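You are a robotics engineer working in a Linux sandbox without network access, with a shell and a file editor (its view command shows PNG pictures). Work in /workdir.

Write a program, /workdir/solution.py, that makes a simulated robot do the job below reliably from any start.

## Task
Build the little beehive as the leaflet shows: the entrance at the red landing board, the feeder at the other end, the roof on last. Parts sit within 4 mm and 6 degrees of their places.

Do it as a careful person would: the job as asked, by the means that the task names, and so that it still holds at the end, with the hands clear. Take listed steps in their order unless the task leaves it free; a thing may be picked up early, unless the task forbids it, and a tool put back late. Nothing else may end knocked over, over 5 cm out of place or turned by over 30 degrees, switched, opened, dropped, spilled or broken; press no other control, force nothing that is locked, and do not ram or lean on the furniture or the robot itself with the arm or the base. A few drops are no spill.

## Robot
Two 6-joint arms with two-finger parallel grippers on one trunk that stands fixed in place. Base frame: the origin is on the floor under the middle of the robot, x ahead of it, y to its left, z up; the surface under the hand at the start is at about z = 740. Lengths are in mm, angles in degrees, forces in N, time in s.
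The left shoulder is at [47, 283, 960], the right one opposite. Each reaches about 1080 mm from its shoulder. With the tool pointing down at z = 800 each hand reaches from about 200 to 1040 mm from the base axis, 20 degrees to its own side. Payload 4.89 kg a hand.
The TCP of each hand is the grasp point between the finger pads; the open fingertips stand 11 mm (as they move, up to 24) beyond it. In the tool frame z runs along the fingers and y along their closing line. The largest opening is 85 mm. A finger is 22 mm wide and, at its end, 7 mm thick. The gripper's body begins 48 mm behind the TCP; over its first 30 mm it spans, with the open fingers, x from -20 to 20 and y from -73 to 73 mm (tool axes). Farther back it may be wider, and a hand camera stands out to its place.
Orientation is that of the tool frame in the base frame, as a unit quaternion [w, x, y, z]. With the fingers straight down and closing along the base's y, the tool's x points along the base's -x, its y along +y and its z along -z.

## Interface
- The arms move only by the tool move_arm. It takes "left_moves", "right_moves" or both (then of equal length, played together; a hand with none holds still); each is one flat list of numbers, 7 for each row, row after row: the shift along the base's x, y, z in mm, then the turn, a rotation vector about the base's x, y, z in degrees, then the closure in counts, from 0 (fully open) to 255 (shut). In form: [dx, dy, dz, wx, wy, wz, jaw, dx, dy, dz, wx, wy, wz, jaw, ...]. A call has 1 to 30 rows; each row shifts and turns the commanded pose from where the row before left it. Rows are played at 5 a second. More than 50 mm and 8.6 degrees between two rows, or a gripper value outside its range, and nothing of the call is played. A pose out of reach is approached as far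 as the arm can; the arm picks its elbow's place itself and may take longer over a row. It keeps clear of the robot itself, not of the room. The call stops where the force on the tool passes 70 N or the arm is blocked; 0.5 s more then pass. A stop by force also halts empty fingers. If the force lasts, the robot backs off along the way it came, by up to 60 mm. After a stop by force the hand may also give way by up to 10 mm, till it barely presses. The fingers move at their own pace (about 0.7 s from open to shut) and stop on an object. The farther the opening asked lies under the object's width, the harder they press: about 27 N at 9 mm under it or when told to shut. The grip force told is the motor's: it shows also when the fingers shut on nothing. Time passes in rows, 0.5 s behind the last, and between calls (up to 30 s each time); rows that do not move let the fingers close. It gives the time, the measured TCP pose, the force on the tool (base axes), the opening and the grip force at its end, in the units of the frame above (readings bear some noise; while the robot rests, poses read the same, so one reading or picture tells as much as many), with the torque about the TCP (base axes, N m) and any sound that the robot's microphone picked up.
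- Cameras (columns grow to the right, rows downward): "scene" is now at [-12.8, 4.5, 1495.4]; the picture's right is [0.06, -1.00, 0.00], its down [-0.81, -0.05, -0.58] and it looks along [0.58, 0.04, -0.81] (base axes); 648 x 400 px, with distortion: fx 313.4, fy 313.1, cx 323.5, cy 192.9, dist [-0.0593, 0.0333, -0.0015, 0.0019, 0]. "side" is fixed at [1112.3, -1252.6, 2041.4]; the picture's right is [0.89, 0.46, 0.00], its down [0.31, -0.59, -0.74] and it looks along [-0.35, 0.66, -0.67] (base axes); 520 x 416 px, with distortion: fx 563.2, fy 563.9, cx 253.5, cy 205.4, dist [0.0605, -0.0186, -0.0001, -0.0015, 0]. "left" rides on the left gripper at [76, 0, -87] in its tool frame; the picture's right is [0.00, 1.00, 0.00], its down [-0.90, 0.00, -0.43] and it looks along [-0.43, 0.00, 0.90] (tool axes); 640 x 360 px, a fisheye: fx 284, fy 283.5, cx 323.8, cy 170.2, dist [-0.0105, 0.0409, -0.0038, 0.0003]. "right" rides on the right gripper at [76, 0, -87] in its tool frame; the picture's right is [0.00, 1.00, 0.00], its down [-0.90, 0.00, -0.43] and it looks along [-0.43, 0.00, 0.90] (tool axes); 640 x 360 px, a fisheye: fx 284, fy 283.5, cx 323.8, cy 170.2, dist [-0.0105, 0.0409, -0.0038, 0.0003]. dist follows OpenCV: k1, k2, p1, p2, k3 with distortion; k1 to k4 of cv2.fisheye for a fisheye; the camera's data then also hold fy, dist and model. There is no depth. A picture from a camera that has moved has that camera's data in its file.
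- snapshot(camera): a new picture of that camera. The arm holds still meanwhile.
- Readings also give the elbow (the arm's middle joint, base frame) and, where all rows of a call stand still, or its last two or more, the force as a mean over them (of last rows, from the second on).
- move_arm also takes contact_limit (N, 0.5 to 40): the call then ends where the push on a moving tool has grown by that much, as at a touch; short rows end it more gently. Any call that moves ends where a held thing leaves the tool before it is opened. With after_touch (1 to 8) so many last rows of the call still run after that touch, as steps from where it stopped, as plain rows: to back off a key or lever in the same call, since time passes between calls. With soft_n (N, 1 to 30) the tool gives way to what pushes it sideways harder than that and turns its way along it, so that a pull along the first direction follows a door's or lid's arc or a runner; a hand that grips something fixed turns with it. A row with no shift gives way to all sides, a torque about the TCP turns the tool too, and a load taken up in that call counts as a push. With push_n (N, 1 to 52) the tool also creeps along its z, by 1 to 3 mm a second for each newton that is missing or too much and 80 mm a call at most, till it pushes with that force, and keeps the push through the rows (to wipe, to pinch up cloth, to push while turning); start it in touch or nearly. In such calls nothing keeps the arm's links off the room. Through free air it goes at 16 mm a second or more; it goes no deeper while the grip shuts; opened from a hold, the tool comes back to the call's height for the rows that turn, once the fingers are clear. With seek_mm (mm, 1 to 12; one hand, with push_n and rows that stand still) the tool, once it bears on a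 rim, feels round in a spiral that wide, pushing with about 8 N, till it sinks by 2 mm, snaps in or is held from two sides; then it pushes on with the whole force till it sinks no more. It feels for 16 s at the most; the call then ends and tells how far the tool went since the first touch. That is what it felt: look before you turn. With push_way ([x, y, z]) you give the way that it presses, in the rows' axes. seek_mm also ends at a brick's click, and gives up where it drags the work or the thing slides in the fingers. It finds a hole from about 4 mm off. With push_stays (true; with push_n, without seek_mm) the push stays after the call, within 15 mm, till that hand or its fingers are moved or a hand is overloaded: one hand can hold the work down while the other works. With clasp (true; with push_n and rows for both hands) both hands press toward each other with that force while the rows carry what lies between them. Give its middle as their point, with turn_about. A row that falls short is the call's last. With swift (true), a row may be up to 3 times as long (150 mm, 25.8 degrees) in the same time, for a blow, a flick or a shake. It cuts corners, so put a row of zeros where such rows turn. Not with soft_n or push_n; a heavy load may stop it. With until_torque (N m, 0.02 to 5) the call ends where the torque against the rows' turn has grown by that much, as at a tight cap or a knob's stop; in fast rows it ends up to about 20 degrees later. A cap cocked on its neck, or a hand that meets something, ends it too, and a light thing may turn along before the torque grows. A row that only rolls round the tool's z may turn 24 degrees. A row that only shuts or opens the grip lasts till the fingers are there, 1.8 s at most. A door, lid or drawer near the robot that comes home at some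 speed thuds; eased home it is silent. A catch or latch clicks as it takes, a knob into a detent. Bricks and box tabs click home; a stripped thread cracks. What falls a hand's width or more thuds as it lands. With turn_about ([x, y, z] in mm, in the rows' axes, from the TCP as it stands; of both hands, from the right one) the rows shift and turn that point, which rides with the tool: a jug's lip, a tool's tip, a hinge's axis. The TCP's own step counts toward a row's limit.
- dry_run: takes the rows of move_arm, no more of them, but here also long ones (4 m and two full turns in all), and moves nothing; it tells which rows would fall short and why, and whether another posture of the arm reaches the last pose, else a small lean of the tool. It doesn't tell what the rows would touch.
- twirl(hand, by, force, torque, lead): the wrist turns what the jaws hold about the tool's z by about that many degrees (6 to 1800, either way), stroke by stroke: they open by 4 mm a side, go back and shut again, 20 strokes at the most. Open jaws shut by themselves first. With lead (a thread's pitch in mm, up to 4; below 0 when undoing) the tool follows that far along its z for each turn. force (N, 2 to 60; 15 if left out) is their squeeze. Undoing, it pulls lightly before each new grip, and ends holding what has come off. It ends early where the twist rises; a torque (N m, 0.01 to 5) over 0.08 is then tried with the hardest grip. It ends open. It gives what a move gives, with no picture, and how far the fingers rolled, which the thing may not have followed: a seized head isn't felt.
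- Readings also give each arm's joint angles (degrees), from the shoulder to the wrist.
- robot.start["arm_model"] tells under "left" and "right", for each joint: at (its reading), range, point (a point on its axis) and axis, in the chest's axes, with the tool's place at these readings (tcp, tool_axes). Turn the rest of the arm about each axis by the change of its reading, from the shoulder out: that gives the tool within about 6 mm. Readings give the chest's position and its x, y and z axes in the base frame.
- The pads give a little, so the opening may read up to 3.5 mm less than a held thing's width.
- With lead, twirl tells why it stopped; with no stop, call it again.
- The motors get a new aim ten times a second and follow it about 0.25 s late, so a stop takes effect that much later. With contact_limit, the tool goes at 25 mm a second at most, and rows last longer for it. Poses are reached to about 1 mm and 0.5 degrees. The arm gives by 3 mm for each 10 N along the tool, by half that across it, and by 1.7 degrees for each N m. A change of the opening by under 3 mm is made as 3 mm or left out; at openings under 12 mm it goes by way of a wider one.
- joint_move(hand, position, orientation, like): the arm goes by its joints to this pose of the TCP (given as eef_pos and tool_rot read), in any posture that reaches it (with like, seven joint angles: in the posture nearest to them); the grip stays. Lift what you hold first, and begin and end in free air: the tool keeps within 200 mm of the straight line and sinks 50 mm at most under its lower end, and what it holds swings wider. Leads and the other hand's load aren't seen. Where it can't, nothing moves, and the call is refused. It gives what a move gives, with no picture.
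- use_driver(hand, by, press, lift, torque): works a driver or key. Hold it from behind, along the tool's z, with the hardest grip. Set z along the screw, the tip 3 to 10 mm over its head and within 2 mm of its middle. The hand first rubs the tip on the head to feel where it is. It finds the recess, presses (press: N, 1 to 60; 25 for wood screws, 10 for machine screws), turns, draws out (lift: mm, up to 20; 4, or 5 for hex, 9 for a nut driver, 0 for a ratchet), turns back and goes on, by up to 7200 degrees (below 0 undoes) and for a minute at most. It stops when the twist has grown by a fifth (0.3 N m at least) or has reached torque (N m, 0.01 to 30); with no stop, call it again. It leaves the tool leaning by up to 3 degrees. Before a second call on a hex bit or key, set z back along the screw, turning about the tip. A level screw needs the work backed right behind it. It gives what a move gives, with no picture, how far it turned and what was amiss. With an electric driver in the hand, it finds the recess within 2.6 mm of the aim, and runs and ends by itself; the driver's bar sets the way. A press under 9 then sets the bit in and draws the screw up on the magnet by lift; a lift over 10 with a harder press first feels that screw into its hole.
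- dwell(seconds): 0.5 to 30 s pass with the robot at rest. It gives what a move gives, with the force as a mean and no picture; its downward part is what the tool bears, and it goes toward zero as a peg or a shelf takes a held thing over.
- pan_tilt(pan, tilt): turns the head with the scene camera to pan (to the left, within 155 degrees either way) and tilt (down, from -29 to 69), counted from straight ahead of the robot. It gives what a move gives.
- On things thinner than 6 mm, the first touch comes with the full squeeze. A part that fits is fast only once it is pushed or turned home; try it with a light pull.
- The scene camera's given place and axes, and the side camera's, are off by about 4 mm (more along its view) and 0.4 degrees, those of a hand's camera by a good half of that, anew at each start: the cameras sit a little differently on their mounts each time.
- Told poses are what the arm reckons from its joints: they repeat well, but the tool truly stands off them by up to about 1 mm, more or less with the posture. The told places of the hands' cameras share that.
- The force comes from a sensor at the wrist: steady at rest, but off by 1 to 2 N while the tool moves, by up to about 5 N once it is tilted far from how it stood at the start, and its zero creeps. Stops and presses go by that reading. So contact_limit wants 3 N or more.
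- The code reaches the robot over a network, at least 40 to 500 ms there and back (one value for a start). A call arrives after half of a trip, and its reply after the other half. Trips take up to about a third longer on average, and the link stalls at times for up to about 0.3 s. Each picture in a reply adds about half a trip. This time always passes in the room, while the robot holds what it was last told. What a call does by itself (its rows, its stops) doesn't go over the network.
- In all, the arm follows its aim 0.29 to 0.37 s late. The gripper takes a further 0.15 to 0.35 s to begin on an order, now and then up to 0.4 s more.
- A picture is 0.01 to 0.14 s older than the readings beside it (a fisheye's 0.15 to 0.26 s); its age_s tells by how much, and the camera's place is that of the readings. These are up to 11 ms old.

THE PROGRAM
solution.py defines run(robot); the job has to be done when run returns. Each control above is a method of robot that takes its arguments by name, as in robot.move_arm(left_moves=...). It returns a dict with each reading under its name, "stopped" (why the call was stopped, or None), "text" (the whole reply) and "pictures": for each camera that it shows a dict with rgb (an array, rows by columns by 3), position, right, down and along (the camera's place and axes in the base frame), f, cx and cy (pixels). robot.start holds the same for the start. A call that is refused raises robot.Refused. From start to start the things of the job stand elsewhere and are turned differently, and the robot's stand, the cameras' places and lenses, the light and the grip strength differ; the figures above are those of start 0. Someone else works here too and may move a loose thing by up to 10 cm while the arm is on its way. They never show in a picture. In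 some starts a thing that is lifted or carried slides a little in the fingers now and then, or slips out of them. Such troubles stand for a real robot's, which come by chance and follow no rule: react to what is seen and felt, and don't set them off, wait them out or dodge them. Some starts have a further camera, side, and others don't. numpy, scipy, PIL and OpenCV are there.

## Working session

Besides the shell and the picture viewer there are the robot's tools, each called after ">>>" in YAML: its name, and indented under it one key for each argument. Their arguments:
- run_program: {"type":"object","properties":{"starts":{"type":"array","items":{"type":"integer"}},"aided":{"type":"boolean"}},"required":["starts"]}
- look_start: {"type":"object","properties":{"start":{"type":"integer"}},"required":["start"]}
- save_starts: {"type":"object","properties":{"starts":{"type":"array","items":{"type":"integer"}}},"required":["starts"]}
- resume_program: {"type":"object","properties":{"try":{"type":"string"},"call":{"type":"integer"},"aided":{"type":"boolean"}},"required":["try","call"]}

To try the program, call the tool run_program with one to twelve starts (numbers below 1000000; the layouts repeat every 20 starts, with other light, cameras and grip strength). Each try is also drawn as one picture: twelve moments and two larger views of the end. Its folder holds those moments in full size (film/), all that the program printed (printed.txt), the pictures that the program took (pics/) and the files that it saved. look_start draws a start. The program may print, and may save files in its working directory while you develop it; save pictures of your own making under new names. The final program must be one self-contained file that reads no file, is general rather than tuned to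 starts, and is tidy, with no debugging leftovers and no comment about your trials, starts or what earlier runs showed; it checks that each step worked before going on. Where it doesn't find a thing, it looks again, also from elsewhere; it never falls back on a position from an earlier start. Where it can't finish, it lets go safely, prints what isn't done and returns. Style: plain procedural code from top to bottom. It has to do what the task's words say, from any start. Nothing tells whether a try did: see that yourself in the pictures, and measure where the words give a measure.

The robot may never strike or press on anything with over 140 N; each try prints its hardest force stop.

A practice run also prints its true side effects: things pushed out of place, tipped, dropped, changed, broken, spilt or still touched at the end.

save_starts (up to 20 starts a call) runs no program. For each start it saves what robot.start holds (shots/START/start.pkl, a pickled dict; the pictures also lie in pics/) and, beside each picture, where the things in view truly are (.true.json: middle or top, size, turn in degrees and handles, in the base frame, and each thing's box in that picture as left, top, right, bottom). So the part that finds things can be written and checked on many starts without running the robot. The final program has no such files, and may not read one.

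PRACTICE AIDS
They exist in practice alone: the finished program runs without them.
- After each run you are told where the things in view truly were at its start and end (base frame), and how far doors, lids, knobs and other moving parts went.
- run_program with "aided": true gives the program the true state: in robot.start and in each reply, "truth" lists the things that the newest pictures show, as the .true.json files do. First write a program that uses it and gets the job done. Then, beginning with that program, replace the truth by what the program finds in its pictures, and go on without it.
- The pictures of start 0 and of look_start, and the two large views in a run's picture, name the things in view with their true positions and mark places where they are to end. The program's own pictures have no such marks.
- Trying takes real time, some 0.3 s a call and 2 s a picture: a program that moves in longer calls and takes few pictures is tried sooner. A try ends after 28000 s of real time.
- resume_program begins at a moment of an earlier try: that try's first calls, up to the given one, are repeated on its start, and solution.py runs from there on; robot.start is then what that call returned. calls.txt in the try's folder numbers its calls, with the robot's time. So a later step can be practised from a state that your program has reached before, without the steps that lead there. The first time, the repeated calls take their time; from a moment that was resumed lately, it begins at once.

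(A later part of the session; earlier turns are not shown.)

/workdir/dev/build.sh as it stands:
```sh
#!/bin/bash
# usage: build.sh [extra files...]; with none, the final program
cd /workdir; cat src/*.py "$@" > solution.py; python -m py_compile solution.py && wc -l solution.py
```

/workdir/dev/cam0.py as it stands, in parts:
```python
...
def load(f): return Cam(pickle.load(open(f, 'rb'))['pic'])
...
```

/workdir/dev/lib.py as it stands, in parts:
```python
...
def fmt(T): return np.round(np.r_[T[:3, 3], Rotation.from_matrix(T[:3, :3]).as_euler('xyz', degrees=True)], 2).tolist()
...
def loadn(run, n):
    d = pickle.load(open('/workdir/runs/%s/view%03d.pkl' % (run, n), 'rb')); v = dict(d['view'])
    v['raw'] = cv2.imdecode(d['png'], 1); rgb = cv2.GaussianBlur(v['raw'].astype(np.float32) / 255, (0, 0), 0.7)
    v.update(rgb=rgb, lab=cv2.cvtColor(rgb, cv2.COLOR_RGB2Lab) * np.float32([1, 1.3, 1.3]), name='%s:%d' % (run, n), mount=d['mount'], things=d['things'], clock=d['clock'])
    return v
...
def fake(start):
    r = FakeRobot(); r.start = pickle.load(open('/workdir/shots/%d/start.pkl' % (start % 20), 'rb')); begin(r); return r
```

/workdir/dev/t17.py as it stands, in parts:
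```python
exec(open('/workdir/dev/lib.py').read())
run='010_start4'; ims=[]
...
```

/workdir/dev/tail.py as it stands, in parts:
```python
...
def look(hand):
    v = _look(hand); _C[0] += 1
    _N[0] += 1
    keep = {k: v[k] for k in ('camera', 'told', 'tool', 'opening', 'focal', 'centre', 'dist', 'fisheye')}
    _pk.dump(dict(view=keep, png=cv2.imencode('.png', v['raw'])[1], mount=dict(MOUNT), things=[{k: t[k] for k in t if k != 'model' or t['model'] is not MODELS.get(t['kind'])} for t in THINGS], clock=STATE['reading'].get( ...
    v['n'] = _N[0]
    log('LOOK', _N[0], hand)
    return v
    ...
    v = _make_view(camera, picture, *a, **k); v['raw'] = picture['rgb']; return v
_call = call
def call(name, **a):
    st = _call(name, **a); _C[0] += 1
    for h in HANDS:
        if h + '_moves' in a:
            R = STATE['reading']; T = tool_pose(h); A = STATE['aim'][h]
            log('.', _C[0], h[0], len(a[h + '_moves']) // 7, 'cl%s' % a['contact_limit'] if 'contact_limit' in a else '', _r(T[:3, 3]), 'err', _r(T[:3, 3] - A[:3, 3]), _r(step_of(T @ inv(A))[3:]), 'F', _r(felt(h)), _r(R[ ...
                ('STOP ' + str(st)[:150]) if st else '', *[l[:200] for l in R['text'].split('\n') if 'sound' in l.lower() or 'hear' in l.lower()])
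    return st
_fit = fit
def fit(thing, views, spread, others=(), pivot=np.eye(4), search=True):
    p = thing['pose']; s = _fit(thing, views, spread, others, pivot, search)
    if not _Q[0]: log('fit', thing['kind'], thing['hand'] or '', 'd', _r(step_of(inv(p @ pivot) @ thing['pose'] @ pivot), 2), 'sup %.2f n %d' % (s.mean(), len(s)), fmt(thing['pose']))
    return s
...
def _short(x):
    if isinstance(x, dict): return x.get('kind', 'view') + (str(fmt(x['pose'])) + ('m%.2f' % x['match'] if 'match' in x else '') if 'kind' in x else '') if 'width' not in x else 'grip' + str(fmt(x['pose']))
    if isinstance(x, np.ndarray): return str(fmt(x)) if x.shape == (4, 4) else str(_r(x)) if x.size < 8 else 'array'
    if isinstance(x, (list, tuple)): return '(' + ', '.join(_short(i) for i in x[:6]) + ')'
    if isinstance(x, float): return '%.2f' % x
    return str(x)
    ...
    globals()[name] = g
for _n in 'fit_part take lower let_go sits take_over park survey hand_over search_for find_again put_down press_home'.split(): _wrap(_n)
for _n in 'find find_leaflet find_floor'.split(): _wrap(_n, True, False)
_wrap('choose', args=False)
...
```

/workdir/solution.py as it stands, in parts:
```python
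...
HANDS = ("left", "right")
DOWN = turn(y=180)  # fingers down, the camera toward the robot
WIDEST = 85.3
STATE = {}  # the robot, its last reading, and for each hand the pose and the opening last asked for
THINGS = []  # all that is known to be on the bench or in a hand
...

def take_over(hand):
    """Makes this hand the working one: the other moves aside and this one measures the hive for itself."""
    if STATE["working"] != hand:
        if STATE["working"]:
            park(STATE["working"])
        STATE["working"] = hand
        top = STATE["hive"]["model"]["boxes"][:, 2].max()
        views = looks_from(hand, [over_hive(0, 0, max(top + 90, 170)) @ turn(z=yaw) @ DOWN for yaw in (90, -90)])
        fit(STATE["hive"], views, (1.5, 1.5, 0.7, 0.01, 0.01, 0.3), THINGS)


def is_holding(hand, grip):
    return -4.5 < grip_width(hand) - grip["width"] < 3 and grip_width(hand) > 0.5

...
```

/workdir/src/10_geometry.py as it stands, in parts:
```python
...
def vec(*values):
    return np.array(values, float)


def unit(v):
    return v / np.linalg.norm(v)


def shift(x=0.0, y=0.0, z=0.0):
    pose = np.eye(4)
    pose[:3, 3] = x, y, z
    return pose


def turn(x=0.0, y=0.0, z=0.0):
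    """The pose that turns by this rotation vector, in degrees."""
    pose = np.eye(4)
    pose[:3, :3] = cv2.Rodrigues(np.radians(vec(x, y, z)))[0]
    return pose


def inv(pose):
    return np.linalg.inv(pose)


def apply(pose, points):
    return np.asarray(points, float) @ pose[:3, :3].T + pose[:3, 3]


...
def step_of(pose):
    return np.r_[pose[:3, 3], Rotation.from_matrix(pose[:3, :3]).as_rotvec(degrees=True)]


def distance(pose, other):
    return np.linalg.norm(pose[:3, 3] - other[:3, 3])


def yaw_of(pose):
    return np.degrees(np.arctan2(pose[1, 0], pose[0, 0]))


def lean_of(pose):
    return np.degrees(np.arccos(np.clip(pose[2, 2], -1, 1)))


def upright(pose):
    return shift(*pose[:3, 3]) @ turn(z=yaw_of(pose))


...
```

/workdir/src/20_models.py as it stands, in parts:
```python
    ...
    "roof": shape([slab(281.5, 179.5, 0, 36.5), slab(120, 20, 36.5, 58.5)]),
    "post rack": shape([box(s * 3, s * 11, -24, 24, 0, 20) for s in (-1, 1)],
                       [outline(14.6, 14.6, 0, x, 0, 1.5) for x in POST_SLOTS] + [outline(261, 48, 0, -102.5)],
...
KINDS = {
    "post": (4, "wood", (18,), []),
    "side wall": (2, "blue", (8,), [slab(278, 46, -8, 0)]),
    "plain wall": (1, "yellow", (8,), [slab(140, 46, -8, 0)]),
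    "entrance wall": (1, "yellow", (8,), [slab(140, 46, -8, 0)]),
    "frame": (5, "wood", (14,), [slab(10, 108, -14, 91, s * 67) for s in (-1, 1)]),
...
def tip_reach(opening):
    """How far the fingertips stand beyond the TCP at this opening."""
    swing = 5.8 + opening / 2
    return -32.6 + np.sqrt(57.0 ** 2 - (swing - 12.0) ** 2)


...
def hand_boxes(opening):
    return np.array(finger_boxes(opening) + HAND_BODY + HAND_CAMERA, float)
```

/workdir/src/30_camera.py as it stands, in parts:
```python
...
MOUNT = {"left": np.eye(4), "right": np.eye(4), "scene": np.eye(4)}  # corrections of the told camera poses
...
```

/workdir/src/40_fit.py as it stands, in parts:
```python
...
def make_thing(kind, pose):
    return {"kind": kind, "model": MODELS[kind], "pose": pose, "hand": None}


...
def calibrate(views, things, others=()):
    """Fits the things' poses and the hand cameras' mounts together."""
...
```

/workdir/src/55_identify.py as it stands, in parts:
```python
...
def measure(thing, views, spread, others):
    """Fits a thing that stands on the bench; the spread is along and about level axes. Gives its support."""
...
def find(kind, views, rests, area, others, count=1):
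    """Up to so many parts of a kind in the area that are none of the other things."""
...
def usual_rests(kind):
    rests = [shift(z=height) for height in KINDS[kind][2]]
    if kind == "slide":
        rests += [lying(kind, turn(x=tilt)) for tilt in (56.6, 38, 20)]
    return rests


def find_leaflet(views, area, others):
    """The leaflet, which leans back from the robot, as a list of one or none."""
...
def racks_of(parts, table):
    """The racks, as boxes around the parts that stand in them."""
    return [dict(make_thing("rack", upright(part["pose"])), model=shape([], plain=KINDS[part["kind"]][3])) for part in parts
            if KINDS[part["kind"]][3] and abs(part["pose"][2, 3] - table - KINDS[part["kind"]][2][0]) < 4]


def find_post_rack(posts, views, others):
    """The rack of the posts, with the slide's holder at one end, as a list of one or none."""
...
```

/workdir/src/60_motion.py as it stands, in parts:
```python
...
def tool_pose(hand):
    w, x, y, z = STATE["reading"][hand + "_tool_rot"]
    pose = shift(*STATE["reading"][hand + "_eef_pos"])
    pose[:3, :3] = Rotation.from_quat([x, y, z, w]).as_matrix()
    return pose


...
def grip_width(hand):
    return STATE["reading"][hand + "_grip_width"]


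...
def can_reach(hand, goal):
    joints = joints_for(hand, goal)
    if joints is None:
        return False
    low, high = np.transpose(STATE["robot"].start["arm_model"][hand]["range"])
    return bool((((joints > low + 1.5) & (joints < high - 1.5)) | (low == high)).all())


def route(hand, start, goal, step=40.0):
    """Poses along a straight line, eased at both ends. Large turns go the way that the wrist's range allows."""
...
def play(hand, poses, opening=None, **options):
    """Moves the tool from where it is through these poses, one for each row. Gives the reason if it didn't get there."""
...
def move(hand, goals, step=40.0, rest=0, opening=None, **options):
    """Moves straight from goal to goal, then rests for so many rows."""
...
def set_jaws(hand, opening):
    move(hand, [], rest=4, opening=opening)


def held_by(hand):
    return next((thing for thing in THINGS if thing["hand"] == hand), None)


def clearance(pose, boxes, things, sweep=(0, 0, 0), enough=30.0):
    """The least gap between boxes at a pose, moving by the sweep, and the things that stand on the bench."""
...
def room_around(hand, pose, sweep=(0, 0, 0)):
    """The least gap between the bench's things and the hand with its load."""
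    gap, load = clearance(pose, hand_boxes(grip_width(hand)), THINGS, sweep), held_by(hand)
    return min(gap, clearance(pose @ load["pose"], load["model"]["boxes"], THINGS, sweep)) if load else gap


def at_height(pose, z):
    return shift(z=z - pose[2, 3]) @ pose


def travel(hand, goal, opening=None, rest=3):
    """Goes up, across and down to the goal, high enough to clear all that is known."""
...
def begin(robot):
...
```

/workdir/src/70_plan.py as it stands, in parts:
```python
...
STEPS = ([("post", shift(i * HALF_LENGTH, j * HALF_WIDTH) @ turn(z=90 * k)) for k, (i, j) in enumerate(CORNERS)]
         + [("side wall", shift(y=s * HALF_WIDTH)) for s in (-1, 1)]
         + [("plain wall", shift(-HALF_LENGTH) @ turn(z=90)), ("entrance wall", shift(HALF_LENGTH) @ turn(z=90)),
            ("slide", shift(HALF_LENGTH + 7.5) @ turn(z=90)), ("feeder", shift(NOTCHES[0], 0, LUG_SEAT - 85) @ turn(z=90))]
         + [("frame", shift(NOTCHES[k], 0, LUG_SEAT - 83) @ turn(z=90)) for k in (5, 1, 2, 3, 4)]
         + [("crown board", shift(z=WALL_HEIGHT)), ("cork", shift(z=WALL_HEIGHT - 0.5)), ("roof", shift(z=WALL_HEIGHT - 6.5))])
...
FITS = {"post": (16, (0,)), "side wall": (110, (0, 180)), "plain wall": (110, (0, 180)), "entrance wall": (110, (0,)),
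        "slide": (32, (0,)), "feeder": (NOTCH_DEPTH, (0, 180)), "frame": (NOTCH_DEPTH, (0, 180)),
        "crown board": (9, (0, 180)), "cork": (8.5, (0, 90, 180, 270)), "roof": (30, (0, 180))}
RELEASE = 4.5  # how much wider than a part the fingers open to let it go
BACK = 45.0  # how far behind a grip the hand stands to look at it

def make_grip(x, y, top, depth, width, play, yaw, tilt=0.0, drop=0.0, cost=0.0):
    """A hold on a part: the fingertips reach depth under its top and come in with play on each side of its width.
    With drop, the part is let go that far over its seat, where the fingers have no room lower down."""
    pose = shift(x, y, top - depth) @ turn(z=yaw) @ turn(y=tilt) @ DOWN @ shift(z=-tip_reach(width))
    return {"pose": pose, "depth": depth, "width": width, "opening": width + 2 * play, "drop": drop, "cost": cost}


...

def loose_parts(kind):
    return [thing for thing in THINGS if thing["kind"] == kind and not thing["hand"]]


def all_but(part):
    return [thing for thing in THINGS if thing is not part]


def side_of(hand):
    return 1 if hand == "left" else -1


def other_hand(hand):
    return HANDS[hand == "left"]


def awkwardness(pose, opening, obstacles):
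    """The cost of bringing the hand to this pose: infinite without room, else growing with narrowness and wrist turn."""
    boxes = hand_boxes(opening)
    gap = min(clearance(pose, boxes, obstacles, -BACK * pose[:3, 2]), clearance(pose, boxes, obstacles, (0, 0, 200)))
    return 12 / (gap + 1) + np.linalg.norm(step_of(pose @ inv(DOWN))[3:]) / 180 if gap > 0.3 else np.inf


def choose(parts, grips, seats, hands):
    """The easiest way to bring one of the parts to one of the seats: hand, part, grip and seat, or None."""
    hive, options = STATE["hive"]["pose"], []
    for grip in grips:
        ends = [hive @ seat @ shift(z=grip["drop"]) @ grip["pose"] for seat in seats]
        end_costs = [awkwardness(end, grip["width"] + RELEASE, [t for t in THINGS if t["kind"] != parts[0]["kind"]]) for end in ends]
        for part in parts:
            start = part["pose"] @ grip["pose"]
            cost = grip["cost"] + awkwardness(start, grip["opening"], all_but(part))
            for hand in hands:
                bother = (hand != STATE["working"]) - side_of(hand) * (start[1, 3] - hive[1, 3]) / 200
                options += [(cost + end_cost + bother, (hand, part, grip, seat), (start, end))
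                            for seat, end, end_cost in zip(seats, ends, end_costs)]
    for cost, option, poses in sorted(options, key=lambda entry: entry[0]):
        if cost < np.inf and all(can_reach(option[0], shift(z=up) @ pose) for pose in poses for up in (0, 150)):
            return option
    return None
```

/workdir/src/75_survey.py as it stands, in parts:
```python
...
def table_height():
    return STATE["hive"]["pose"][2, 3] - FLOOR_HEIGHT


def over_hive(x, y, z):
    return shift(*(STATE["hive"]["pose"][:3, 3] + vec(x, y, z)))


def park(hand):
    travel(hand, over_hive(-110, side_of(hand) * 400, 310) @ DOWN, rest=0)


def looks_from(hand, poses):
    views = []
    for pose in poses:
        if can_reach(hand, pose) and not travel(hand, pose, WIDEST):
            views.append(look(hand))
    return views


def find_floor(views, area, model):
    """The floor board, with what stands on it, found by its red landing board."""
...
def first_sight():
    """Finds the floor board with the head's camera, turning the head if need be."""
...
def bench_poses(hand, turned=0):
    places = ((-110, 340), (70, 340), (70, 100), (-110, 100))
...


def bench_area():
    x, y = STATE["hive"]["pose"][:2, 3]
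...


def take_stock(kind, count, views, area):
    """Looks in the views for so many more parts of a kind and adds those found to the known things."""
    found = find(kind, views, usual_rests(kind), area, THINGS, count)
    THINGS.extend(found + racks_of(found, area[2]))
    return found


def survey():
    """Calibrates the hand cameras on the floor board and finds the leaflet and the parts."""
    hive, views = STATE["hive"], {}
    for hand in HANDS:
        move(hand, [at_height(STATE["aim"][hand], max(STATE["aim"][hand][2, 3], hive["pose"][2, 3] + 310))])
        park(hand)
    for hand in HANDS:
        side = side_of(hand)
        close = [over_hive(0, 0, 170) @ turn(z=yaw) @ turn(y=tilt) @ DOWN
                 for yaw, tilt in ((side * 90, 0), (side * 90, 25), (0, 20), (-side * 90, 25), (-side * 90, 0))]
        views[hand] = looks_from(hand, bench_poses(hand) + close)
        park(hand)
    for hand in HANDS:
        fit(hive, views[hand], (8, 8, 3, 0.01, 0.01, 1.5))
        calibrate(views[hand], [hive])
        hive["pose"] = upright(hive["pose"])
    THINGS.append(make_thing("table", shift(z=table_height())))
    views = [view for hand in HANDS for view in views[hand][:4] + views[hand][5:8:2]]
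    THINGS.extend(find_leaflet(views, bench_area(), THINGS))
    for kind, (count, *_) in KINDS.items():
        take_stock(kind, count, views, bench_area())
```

View /workdir/v/a.png

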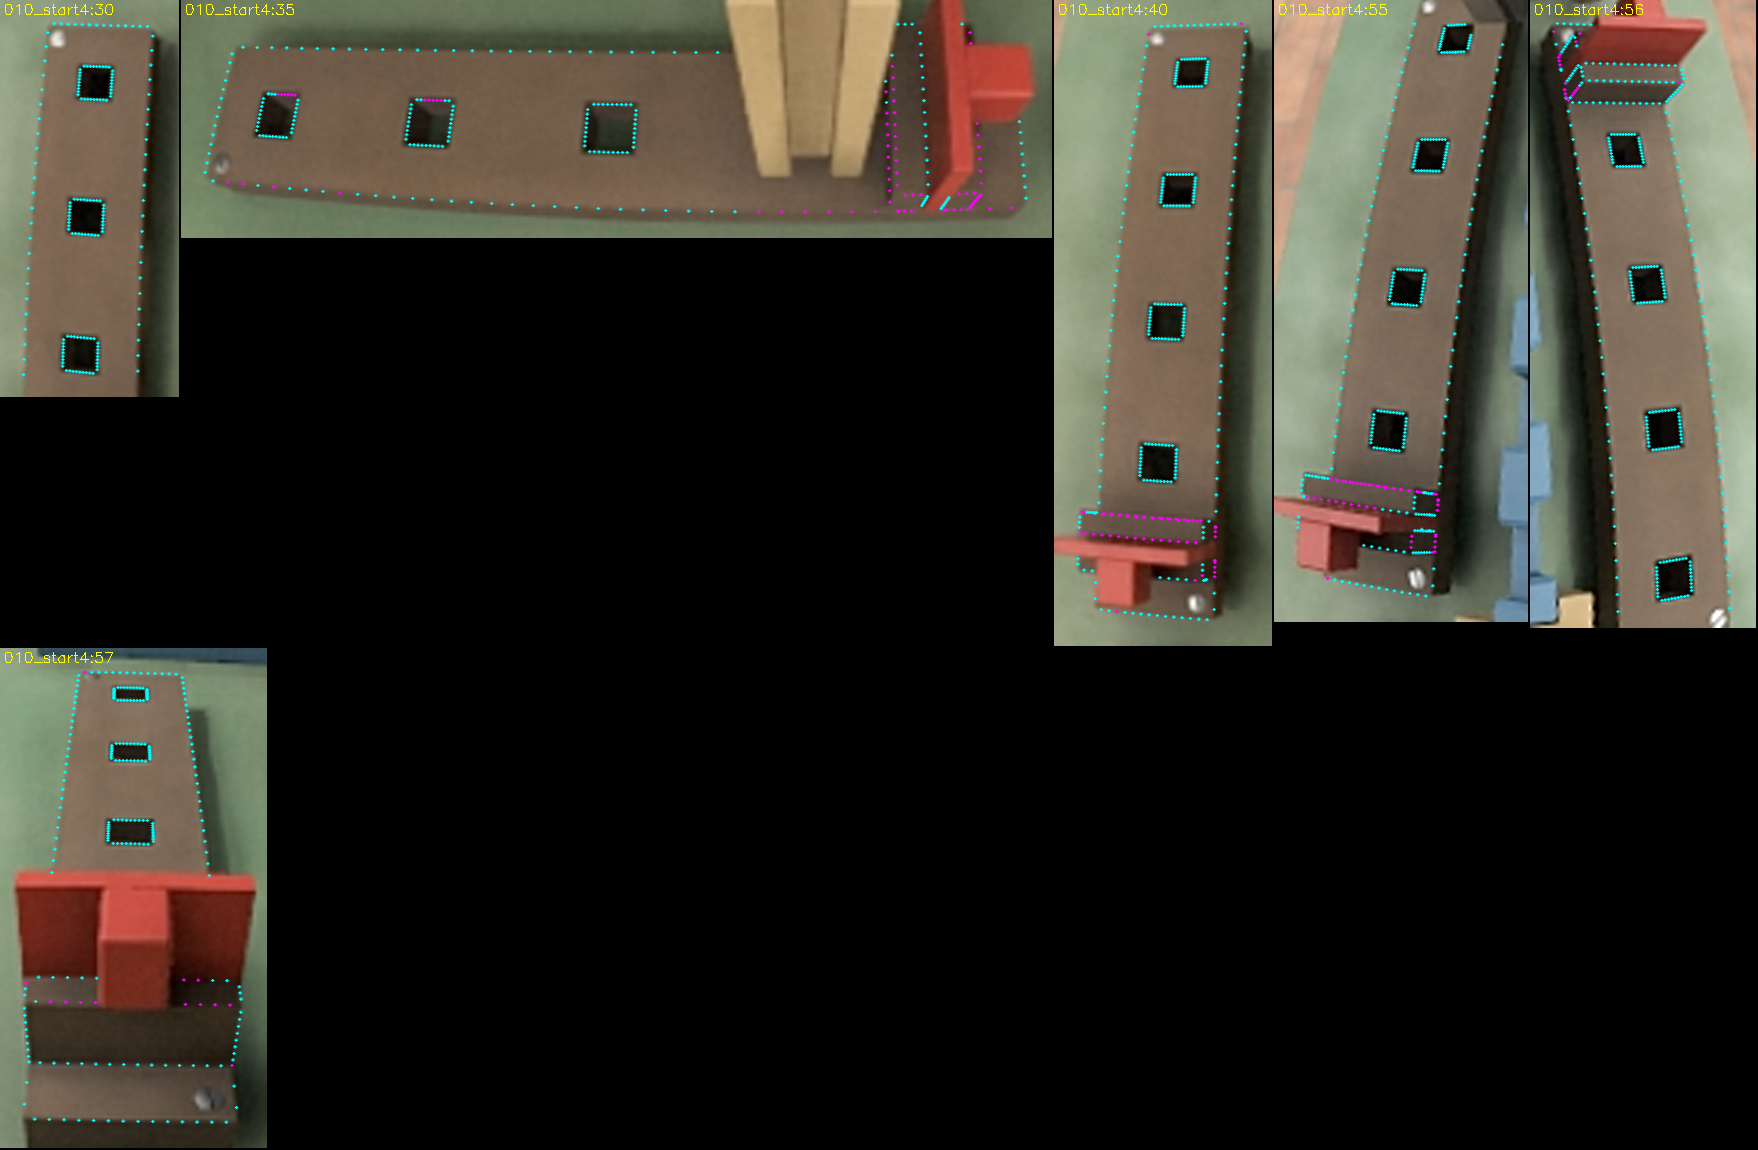

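```bash
cd /workdir; python - <<'E'
p='/workdir/src/70_plan.py'; s=open(p).read()
a=s.index('def make_grip'); b=s.index('def loose_parts')
s=s[:a]+'''def make_grip(point, depth, width, play, yaw, tilt=0.0, drop=0.0, cost=0.0):
    """A hold on a part: the pads meet it over this depth round the point, and come in with play on each side of its
    width. With drop, the part is let go that far over its seat, because the fingers have no room lower down."""
    pads = shift(*point) @ turn(z=yaw) @ turn(y=tilt) @ DOWN
    return {"pads": pads, "pose": pads @ shift(z=depth / 2 - tip_reach(width)), "depth": depth, "width": width,
            "opening": width + 2 * play, "drop": drop, "cost": cost}


def grips_of(kind):
    if kind == "post":
        return [make_grip((0, 0, 96), 28, 28, 7, yaw) for yaw in (0, 90, 180, 270)]
    if kind == "slide":
        return [make_grip((0, -16.5, 38.5), 15, 14, 3.5, 90, -tilt, cost=tilt / 20) for tilt in (11, 14, 17, 20)]
    if kind == "feeder":
        return [make_grip((0, s * 10.9, 82), 24, 2.2, 3.2, yaw) for s in (-1, 1) for yaw in (0, 180)]
    if kind == "frame":
        return [make_grip((0, 0, 92 - depth / 2), depth, 16, 3, yaw, drop=drop, cost=drop)
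                for depth, drop in ((18, 0), (10.5, 5.5)) for yaw in (0, 180)]
    if kind == "crown board":
        return [make_grip((s * 52, 0, 17), 14 - abs(tilt) / 3, 14, 7, yaw, tilt, cost=abs(tilt) / 5)
                for s in (-1, 1) for yaw in (90, 270) for tilt in (0, -15, 15)]
    if kind == "cork":
        return [make_grip((0, 0, 17), 11, 38, 6, yaw, tilt, cost=abs(tilt) / 10)
                for yaw in range(0, 360, 30) for tilt in (0, 20)]
    if kind == "roof":
        return [make_grip((0, 0, 49), 19 - abs(tilt) / 3, 20, 7, yaw, tilt, cost=abs(tilt) / 5)
                for yaw in (0, 180) for tilt in (0, -15, 15)]
    return [make_grip((0, 0, 96), 28, 10, 6, yaw) for yaw in (0, 180)]


def edge_grips():
    """Holds on the slide's side edges, from behind: for a slide that lies where its tab can't be gripped."""
    return [make_grip((0, 0, 33), 18, 50, 5, yaw, side * lean, drop=3, cost=lean / 30)
            for yaw, side in ((90, 1), (270, -1)) for lean in (0, 15, 30, 45, 57)]


'''+s[b:]
a=s.index('def choose')
s=s[:a]+'''def choose(parts, grips, base, seats, obstacles):
    """The easiest way to bring one of the parts to one of the seats on the base: hand, part, grip and seat, or None."""
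    options = []
    for grip in grips:
        ends = [base["pose"] @ seat @ shift(z=grip["drop"]) @ grip["pose"] for seat in seats]
        end_costs = [awkwardness(end, grip["width"] + RELEASE, obstacles) for end in ends]
        for part in parts:
            start = part["pose"] @ grip["pose"]
            cost = grip["cost"] + awkwardness(start, grip["opening"], all_but(part))
            for hand in free_hands():
                crossing = sum(max(0, -side_of(hand) * pose[1, 3] / 150) ** 2 for pose in (start, ends[0]))
                bother = crossing + (hand != STATE["working"]) + 10 * part.get("missed by", []).count(hand)
                options += [(cost + end_cost + bother, (hand, part, grip, seat), (start, end))
                            for seat, end, end_cost in zip(seats, ends, end_costs)]
    for cost, option, poses in sorted(options, key=lambda entry: entry[0]):
        if cost < np.inf and all(can_reach(option[0], shift(z=up) @ pose) for pose in poses for up in (0, 150)):
            return option
    return None


'''
s=s.replace('''def other_hand(hand):
    return HANDS[hand == "left"]
''','''def free_hands():
    return [hand for hand in HANDS if not held_by(hand)]
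''')
open(p,'w').write(s)

p='/workdir/src/75_survey.py'; s=open(p).read()
s=s.replace('''def looks_from(hand, poses):
    views = []
    for pose in poses:
        if can_reach(hand, pose) and not travel(hand, pose, WIDEST):
''','''def take_over(hand):
    """Makes this hand the working one; the other moves aside."""
    if STATE["working"] not in (hand, None):
        park(STATE["working"])
    STATE["working"] = hand


def looks_from(hand, poses):
    take_over(hand)
    views = []
    for pose in poses:
        if can_reach(hand, pose) and room_around(hand, pose) > 15 and not travel(hand, pose, WIDEST):
''')
a=s.index('def take_stock')
s=s[:a]+'''def survey():
    """Calibrates the hand cameras on the floor board and finds the leaflet, the parts and their racks."""
    hive, views = STATE["hive"], {}
    for hand in HANDS:
        move(hand, [at_height(tool_pose(hand), max(tool_pose(hand)[2, 3], hive["pose"][2, 3] + 310))])
        park(hand)
    for hand in HANDS[::-1]:
        side = side_of(hand)
        close = [over_hive(0, 0, 170) @ turn(z=yaw) @ turn(y=tilt) @ DOWN
                 for yaw, tilt in ((side * 90, 0), (side * 90, 25), (0, 20), (-side * 90, 25), (-side * 90, 0))]
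        views[hand] = looks_from(hand, bench_poses(hand) + close)
        fit(hive, views[hand], (8, 8, 3, 0.01, 0.01, 1.5))
        calibrate(views[hand], [hive])
        hive.update({"pose": upright(hive["pose"]), "measured by": hand})
    THINGS.append(make_thing("table", shift(z=table_height())))
    views = [view for hand in HANDS for view in views[hand][:4] + views[hand][5:8:2]]
    THINGS.extend(find_leaflet(views, bench_area(), THINGS))
    for kind, (count, *_) in KINDS.items():
        parts = find(kind, views, usual_rests(kind), bench_area(), THINGS, count)
        THINGS.extend(parts + racks_of(parts, table_height()))
    THINGS.extend(find_post_rack(loose_parts("post"), views, THINGS))


def search_for(kind, last_seen=None):
    """Looks for one more part of a kind, first near where it was last seen, then all over the bench."""
    def found_in(area):
        parts = find(kind, views, usual_rests(kind), area, THINGS)
        THINGS.extend(parts)
        return bool(parts)

    hands, views = sorted(free_hands(), key=lambda hand: hand != STATE["working"]), []
    if last_seen is not None:
        x, y = last_seen[:2, 3]
        above = at_height(shift(max(x, STATE["hive"]["pose"][0, 3] - 110), y), table_height() + 320)
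        views += looks_from(hands[0], [above @ turn(z=yaw) @ DOWN for yaw in (70, 0, -70)])
        if found_in(((x - 200, x + 200), (y - 200, y + 200), table_height())):
            return True
    for turned in (0, 60):
        for hand in hands:
            views += looks_from(hand, bench_poses(hand, turned))
        if found_in(bench_area()):
            return True
    return False


def measure_hive(hand):
    """Each arm reckons its poses a little differently, so the hand measures the hive for itself."""
    hive = STATE["hive"]
    height = max(hive["model"]["boxes"][:, 2].max() + 90, 170)
    views = looks_from(hand, [over_hive(0, 0, height) @ turn(z=yaw) @ DOWN for yaw in (90, -90)])
    if fit(hive, views, (1.5, 1.5, 0.7, 0.01, 0.01, 0.3), THINGS).mean() < 0.25:
        hive.update(find_floor(views, bench_area(), hive["model"]) or {})
    hive["measured by"] = hand


'''
open(p,'w').write(s)
E
cat > src/80_job.py <<'E'
# ---------------------------------------------------------------- taking and fitting a part

TRIALS = ((0, 0), (0, 0), (1.5, 0), (-1.5, 0), (0, 1.5), (0, -1.5), (3, 0), (-3, 0),
          (1.5, 1.5), (-1.5, -1.5), (1.5, -1.5), (-1.5, 1.5))  # offsets of the tries at a seat, across and along the pads


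def level_spread(kind, shifts, height, lean, yaw):
    return shifts, shifts, height, lean, lean, 0.01 if kind == "cork" else yaw


def is_holding(hand, grip):
    return max(grip["width"] - 4.5, 0.5) < grip_width(hand) < grip["width"] + 3


def lose(part):
    """Forgets a part that is no longer where it was, and looks for it again."""
    last_seen = tool_pose(part["hand"]) @ part["pose"] if part["hand"] else part["pose"]
    THINGS[:] = all_but(part)
    search_for(part["kind"], last_seen)


def take(hand, part, grip):
    """Looks at the part from close by, grips it and lifts it. True if it is held."""
    if travel(hand, part["pose"] @ grip["pose"] @ shift(z=-BACK), WIDEST):
        part.setdefault("missed by", []).append(hand)
        return False
    lean = 2 if lean_of(part["pose"]) > 5 else 0.1
    measure(part, [look(hand)], level_spread(part["kind"], 1.5, 0.3, lean, 1), THINGS)
    if part["match"] > 0.25:
        goal = part["pose"] @ grip["pose"]
        set_jaws(hand, grip["opening"])
        if not (move(hand, [goal @ shift(z=-grip["depth"] - 4)], rest=2) or move(hand, [goal], 4, 2, contact_limit=6)):
            x, _, z = (inv(tool_pose(hand)) @ goal)[:3, 3]
            set_jaws(hand, 0)
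            if is_holding(hand, grip):
                part.update(hand=hand, grip=grip, home=part["pose"], pose=shift(x, 0, z) @ inv(grip["pose"]))
                move(hand, [shift(z=25) @ tool_pose(hand)], 10, 1)
                return True
            set_jaws(hand, grip["opening"])
        move(hand, [goal @ shift(z=-BACK)], 15)
    lose(part)
    return False


def sight(part, base):
    """Measures the part in the fingers and the base below it. False if the part is gone."""
    hand, grip = part["hand"], part["grip"]
    if not is_holding(hand, grip):
        return False
    view, best = look(hand), (-1, None)
    pads = inv(part["pose"]) @ inv(grip["pose"]) @ grip["pads"]
    for spread in ((0.3, 0.2, 0.3, 0.15, 0.3, 0.2), (2, 0.3, 2, 0.5, 3, 0.5), (6, 0.5, 6, 1, 10, 1)):
        trial = dict(part)
        support = fit(trial, [view], spread, all_but(part), pads).mean()
        if support > best[0] + 0.08:
            best = support, trial["pose"]
    part["pose"] = best[1]
    fit(base, [view], (1.2, 1.2, 0.1, 0.01, 0.01, 0.3), THINGS)
    return True


def height_over(part, base, seat):
    return (inv(base["pose"] @ seat) @ tool_pose(part["hand"]) @ part["pose"])[2, 3]


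def lower(part, base, seat, entry):
    """Brings the held part over its seat and lowers it there by feel. True once it is home."""
    def tool_at(height, off=0.0):
        return base["pose"] @ seat @ shift(0, -off, height) @ inv(part["pose"])

    hand, drop = part["hand"], part["grip"]["drop"]
    off_wall = 12 if part["kind"] == "slide" and base is STATE["hive"] else 0
    top = base["model"]["boxes"][:, 2].max() - seat[2, 3] - part["model"]["boxes"][:, 2].min()
    if top > entry + 15:
        travel(hand, tool_at(top + 22, off_wall))
        if not sight(part, base):
            return False
    else:
        travel(hand, tool_at(top + 25, off_wall), rest=0)
    for across, along in TRIALS:
        move(hand, [tool_at(entry + 12, off_wall / 2)], 10, 3, contact_limit=8)
        if not sight(part, base):
            return False
        closing = unit(tool_at(0)[:3, 1] * vec(1, 1, 0))
        offset = shift(*(along * closing + across * np.cross(closing, (0, 0, 1))))
        move(hand, [offset @ tool_at(entry + 4)], 4, 2, contact_limit=8)
        poses, end = [tool_pose(hand)], drop or -3
        for height, step in ((entry - 5, 1.5), (min(3, entry - 5), 5), (end, 1.5)):
            poses += route(hand, poses[-1], offset @ tool_at(max(height, end)), step)
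        play(hand, poses[1:], contact_limit=10)
        height = height_over(part, base, seat)
        if height < drop + 2:
            return True
        move(hand, [shift(z=max(entry + 18 - height, 3)) @ tool_pose(hand)], 10)
    return False


def let_go(part):
    hand = part["hand"]
    part.update(hand=None, pose=tool_pose(hand) @ part["pose"])
    set_jaws(hand, part["grip"]["width"] + RELEASE)
    move(hand, [tool_pose(hand) @ shift(z=-BACK)], 10)
    set_jaws(hand, WIDEST)


def put_back(part):
    """Sets a part that doesn't go in down where it was taken from."""
    hand, home = part["hand"], part["home"] @ inv(part["pose"])
    move(hand, [shift(z=30) @ tool_pose(hand)], 10)
    travel(hand, shift(z=100) @ home)
    move(hand, [shift(z=-2) @ home], 3, contact_limit=6)
    let_go(part)


def sits(hand, part, base, seat):
    """Checks in a picture that the part is in its place."""
    view = look(hand)
    part["pose"] = base["pose"] @ seat
    fit(base, [view], (1.2, 1.2, 0.1, 0.01, 0.01, 0.3), THINGS)
    part["pose"] = base["pose"] @ seat
    measure(part, [view], level_spread(part["kind"], 1, 1.5, 0.7, 1), THINGS)
    miss = step_of(inv(base["pose"] @ seat) @ part["pose"])
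    return part["match"] > 0.2 and np.linalg.norm(miss[:3]) < 3.5 and np.linalg.norm(miss[3:]) < 4


def deliver(part, base, seat, entry):
    """Fits the held part into its seat, lets go and checks it. True if it sits there."""
    hand = part["hand"]
    take_over(hand)
    if lower(part, base, seat, entry):
        let_go(part)
        if sits(hand, part, base, seat):
            return True
        if part["match"] <= 0.2:
            lose(part)
    elif is_holding(hand, part["grip"]):
        put_back(part)
    else:
        lose(part)
    return False


def join_hive(part, seat):
    """Makes the seated part a piece of the hive's model."""
    hive, model = STATE["hive"], part["model"]
    ends = np.stack([apply(seat, model["boxes"][:, :, i]) for i in (0, 1)], 2)
    edges = np.c_[apply(seat, model["edges"][:, :3]), model["edges"][:, 3:] @ seat[:3, :3].T]
    hive["model"] = {"boxes": np.vstack([hive["model"]["boxes"], np.sort(ends, 2)]),
                     "edges": np.vstack([hive["model"]["edges"], edges])}
    THINGS[:] = all_but(part)


# ---------------------------------------------------------------- the job

def lying_slides():
    return [slide for slide in loose_parts("slide") if lean_of(slide["pose"]) > 10]


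def pick_up_slide():
    """A lying slide can only be taken by its edges. Takes it so, on its way to the holder where it will stand."""
    for rack in loose_parts("post rack"):
        for _ in range(3):
            obstacles = [thing for thing in THINGS if thing["kind"] not in ("post", "slide")]
            option = choose(lying_slides(), edge_grips(), rack, [turn(z=90), turn(z=-90)], obstacles)
            if option:
                hand, slide, grip, slide["seat"] = option
                take_over(hand)
                take(hand, slide, grip)


def stand_slide():
    """Stands a slide that is held by its edges in its holder."""
    for slide in [thing for thing in THINGS if thing["hand"]]:
        deliver(slide, loose_parts("post rack")[0], slide["seat"], 20)


def fit_part(kind, seat):
    """Fits a part of this kind into its seat in the hive, trying anew after each mishap. True if it sits there."""
    hive, (entry, turns) = STATE["hive"], FITS[kind]
    for _ in range(6):
        if kind == "slide":
            pick_up_slide()
        if kind != "post":
            stand_slide()
        if not loose_parts(kind) and not search_for(kind):
            return False
        parts = loose_parts(kind)
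        parts = [part for part in parts if distance(part["pose"], hive["pose"] @ seat) < 60] or parts
        obstacles = [thing for thing in THINGS if thing["kind"] != kind]
        option = choose(parts, grips_of(kind), hive, [seat @ turn(z=yaw) for yaw in turns], obstacles)
        if not option:
            lose(parts[0])
            continue
        hand, part, grip, turned_seat = option
        take_over(hand)
        if hive["measured by"] != hand:
            measure_hive(hand)
        if take(hand, part, grip) and deliver(part, hive, turned_seat, entry):
            join_hive(part, turned_seat)
            return True
    return False


def run(robot):
    begin(robot)
    STATE.update(hive=first_sight(), working=None)
    THINGS.append(STATE["hive"])
    survey()
    pick_up_slide()
    for kind, seat in STEPS:
        if not fit_part(kind, seat):
            print("Not done:", kind)
            break
    park(STATE["working"])
E
python - <<'E'
p='/workdir/dev/tail.py'; s=open(p).read()
s=s.replace("A = STATE['aim'][h]\n","A = _A[0]\n").replace('''    st = _call(name, **a); _C[0] += 1
''','''    for h in HANDS:
        if h + '_moves' in a:
            _A[0] = tool_pose(h)
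            for r in np.reshape(a[h + '_moves'], (-1, 7)):
                p = _A[0][:3, 3] + r[:3]; _A[0] = turn(*r[3:6]) @ _A[0]; _A[0][:3, 3] = p
    st = _call(name, **a); _C[0] += 1
''').replace("_call = call\n","_call = call; _A = [None]\n")
s=s.replace("('STOP ' + str(st)[:150]) if st else ''","('STOP ' + str(st).replace('the force on the tool changed by as much as was asked; the commanded pose now lies on the', '').replace('stopped in ', '')[:(30 if 'as was asked' in str(st) else 300)]) if st else ('SHORT ' + R['text'][:400].replace('\\n', ' ') if distance(T, A) > 15 else '')")
s=s.replace("'fit_part take lower let_go sits take_over park survey hand_over search_for find_again put_down press_home'","'fit_part take lower let_go sits park survey search_for lose put_back measure_hive deliver sight'")
s=s.replace("'find find_leaflet find_floor'","'find find_leaflet find_floor find_post_rack'")
s=s.replace("str(fmt(x['pose'])) + ('m%.2f'","str(fmt(x['pose'])) + ('m%.2f'")
open(p,'w').write(s)
E
cat > dev/t18.py <<'E'
exec(open('/workdir/dev/lib.py').read())
import time
cal=pickle.load(open('dev/cal.pkl','rb')); store={}
for run in sys.argv[1:] or cal:
    s=int(run.split('start')[1]); vs=[loadn(run,n) for n in range(1,19)]; fake(s)
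    MOUNT.update(cal[run][0]); fl=upright(cal[run][1]['left']); STATE.update(hive=make_thing('floor',fl),working='left')
    views=[vs[i] for i in (0,1,2,3,5,7,9,10,11,12,14,16)]
    THINGS.extend([STATE['hive'],make_thing('table',shift(z=table_height()))])
    THINGS.extend(find_leaflet(views,bench_area(),THINGS))
    for kind, (count, *_) in KINDS.items():
        parts = find(kind, views, usual_rests(kind), bench_area(), THINGS, count)
        THINGS.extend(parts + racks_of(parts, table_height()))
    THINGS.extend(find_post_rack(loose_parts("post"), views, THINGS))
    store[s]=list(THINGS)
    print(s,len(THINGS),fmt(THINGS[-1]['pose']),THINGS[-1]['match'],fmt(loose_parts('slide')[0]['pose']),flush=True)
pickle.dump(store,open('dev/things.pkl','wb'))
E
cat > dev/t19.py <<'E'
exec(open('/workdir/dev/lib.py').read())
import time
store=pickle.load(open('dev/things.pkl','rb'))
for s,th in store.items():
    fake(s); THINGS[:]=th; STATE.update(hive=th[0],working='left'); out=[]; t=time.time()
    rack=loose_parts('post rack')[0]
    if lying_slides():
        o=choose(lying_slides(), edge_grips(), rack, [turn(z=90), turn(z=-90)], [t for t in THINGS if t["kind"] not in ("post", "slide")])
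        if o:
            st=o[1]['pose']@o[2]['pose']
            print(s,'slide',o[0],fmt(o[1]['pose']),'grip',fmt(o[2]['pose']),'lean',180-lean_of(st),'gap',clearance(st,hand_boxes(60),all_but(o[1])),'seat',yaw_of(o[3]))
            o[1]['pose']=rack['pose']@o[3]
        else: print(s,'slide NO GRIP')
    for kind,seat in STEPS:
        o=choose(loose_parts(kind),grips_of(kind),STATE['hive'],[seat@turn(z=y) for y in FITS[kind][1]],[t for t in THINGS if t['kind']!=kind])
        if not o: out.append(kind+' NONE'); continue
        STATE['working']=o[0]; out.append('%s:%s%.0f'%(kind[:3],o[0][0],180-lean_of(o[2]['pose']))); join_hive(o[1],o[3])
    print(s,' '.join(out),'%.0fs'%(time.time()-t))
E
dev/build.sh dev/tail.py; python dev/t18.py; python dev/t19.py
```

```text
1351 solution.py
1 31 [370.03, -126.98, 756.91, 0.0, -0.0, -89.75] 0.48706256552538896 [418.59, -97.86, 739.67, 20.43, 0.19, -88.62]
14 31 [469.94, -77.78, 756.63, 0.0, -0.0, -89.88] 0.4166025026969864 [494.66, -35.43, 740.12, 57.58, -0.32, 89.95]
2 31 [320.56, -176.79, 757.49, 0.0, -0.0, -89.96] 0.47458790247759425 [640.16, -231.29, 741.22, 57.13, -2.3, -10.34]
0 31 [370.42, -77.03, 756.38, 0.0, 0.0, -89.98] 0.3825373693107379 [679.59, 88.23, 739.3, 55.91, 2.12, -134.35]
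9 31 [470.06, -76.54, 756.26, 0.0, 0.0, -89.99] 0.4086703792738892 [484.42, 183.73, 740.83, 58.13, -0.05, 144.09]
11 31 [270.7, 23.2, 757.42, 0.0, -0.0, -89.99] 0.4701661852477413 [593.1, 104.96, 740.08, 55.26, 3.58, -178.12]
12 31 [270.93, -77.05, 756.7, 0.0, 0.0, -89.98] 0.4261217512246486 [589.84, -60.94, 739.39, 54.91, -1.31, -82.39]
19 31 [369.18, -77.21, 757.64, 0.0, -0.0, -90.05] 0.47453237975739754 [369.49, -77.16, 758.11, 1.29, -0.28, -0.19]
8 31 [269.61, -76.89, 757.66, 0.0, -0.0, -90.15] 0.5020098835378157 [269.8, -77.21, 758.49, 1.16, 0.0, 0.04]
7 31 [320.76, -176.98, 757.08, 0.0, 0.0, -90.03] 0.4826476817222454 [321.24, -176.41, 757.32, 2.1, -0.97, 0.21]
1 slide right [418.59, -97.86, 739.67, 20.43, 0.19, -88.62] grip [0.0, 8.63, 41.63, -180.0, -45.0, -90.0] lean 24.568479470660833 gap 0.8826821072992743 seat -90.0
1 pos:r0 pos:r0 pos:r0 pos:r0 sid:l0 sid:l0 pla:l0 ent:l0 sli:r14 fee:r0 fra:r0 fra:r0 fra:r0 fra:r0 fra:r0 cro:r0 cor:r0 roo:l0 2s
14 slide left [494.66, -35.43, 740.12, 57.58, -0.32, 89.95] grip [0.0, 3.16, 44.79, 180.0, 15.0, 90.0] lean 42.58388539061215 gap 3.8692784125863966 seat 90.0
14 pos:l0 pos:l0 pos:l0 pos:l0 sid:l0 sid:l0 pla:l0 ent:l0 sli:r14 fee:r0 fra:r0 fra:r0 fra:r0 fra:r0 fra:r0 cro:r0 cor:r0 roo:l0 2s
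2 slide NO GRIP
2 pos:r0 pos:r0 pos:r0 pos:r0 sid:l0 sid:l0 pla:l0 ent:l0 slide NONE fee:r0 fra:r0 fra:r0 fra:r0 fra:r0 fra:r0 cro:r0 cor:r0 roof NONE 2s
0 slide NO GRIP
0 pos:l0 pos:l0 pos:l0 pos:l0 sid:l0 sid:l0 pla:l0 ent:l0 slide NONE fee:r0 fra:r0 fra:r0 fra:r0 fra:r0 fra:r0 cro:r0 cor:r0 roo:l0 2s
9 slide left [484.42, 183.73, 740.83, 58.13, -0.05, 144.09] grip [0.0, 6.11, 43.57, 180.0, 30.0, 90.0] lean 28.134247454196128 gap 7.938391856796901 seat 90.0
9 pos:l0 pos:l0 pos:l0 pos:l0 sid:l0 sid:l0 pla:l0 ent:l0 sli:r14 fee:r0 fra:r0 fra:r0 fra:r0 fra:r0 fra:r0 cro:r0 cor:r0 roo:l0 2s
11 slide left [593.1, 104.96, 740.08, 55.26, 3.58, -178.12] grip [0.0, 3.16, 44.79, -180.0, -15.0, -90.0] lean 40.395681207585596 gap 4.028374191613857 seat -90.0
11 pos:l0 pos:l0 pos:l0 pos:l0 sid:l0 sid:l0 pla:l0 ent:l0 sli:l14 fee:l0 fra:r0 fra:r0 fra:r0 fra:r0 fra:r0 cro:r0 cor:r0 roo:l0 2s
12 slide left [589.84, -60.94, 739.39, 54.91, -1.31, -82.39] grip [0.0, 3.16, 44.79, 180.0, 15.0, 90.0] lean 39.92530931393273 gap 5.802372848880594 seat 90.0
12 pos:l0 pos:l0 pos:l0 pos:l0 sid:l0 sid:l0 pla:l0 ent:l0 sli:r14 fee:r0 fra:r0 fra:r0 fra:r0 fra:r0 fra:r0 cro:r0 cor:r0 roo:l0 2s
19 pos:l0 pos:l0 pos:l0 pos:l0 sid:l0 sid:l0 pla:l0 ent:l0 sli:r14 fee:r0 fra:r0 fra:r0 fra:r0 fra:r0 fra:r0 cro:r0 cor:r0 roo:l0 2s
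8 pos:l0 pos:l0 pos:l0 pos:l0 sid:l0 sid:l0 pla:l0 ent:l0 sli:r14 fee:r0 fra:r0 fra:r0 fra:r0 fra:r0 fra:r0 cro:r0 cor:r0 roo:l0 2s
7 pos:r0 pos:r0 pos:r0 pos:r0 sid:l0 sid:l0 pla:l0 ent:l0 sli:r14 fee:r0 fra:r0 fra:r0 fra:r0 fra:r0 fra:r0 cro:r0 cor:r0 roo:l0 2s
```

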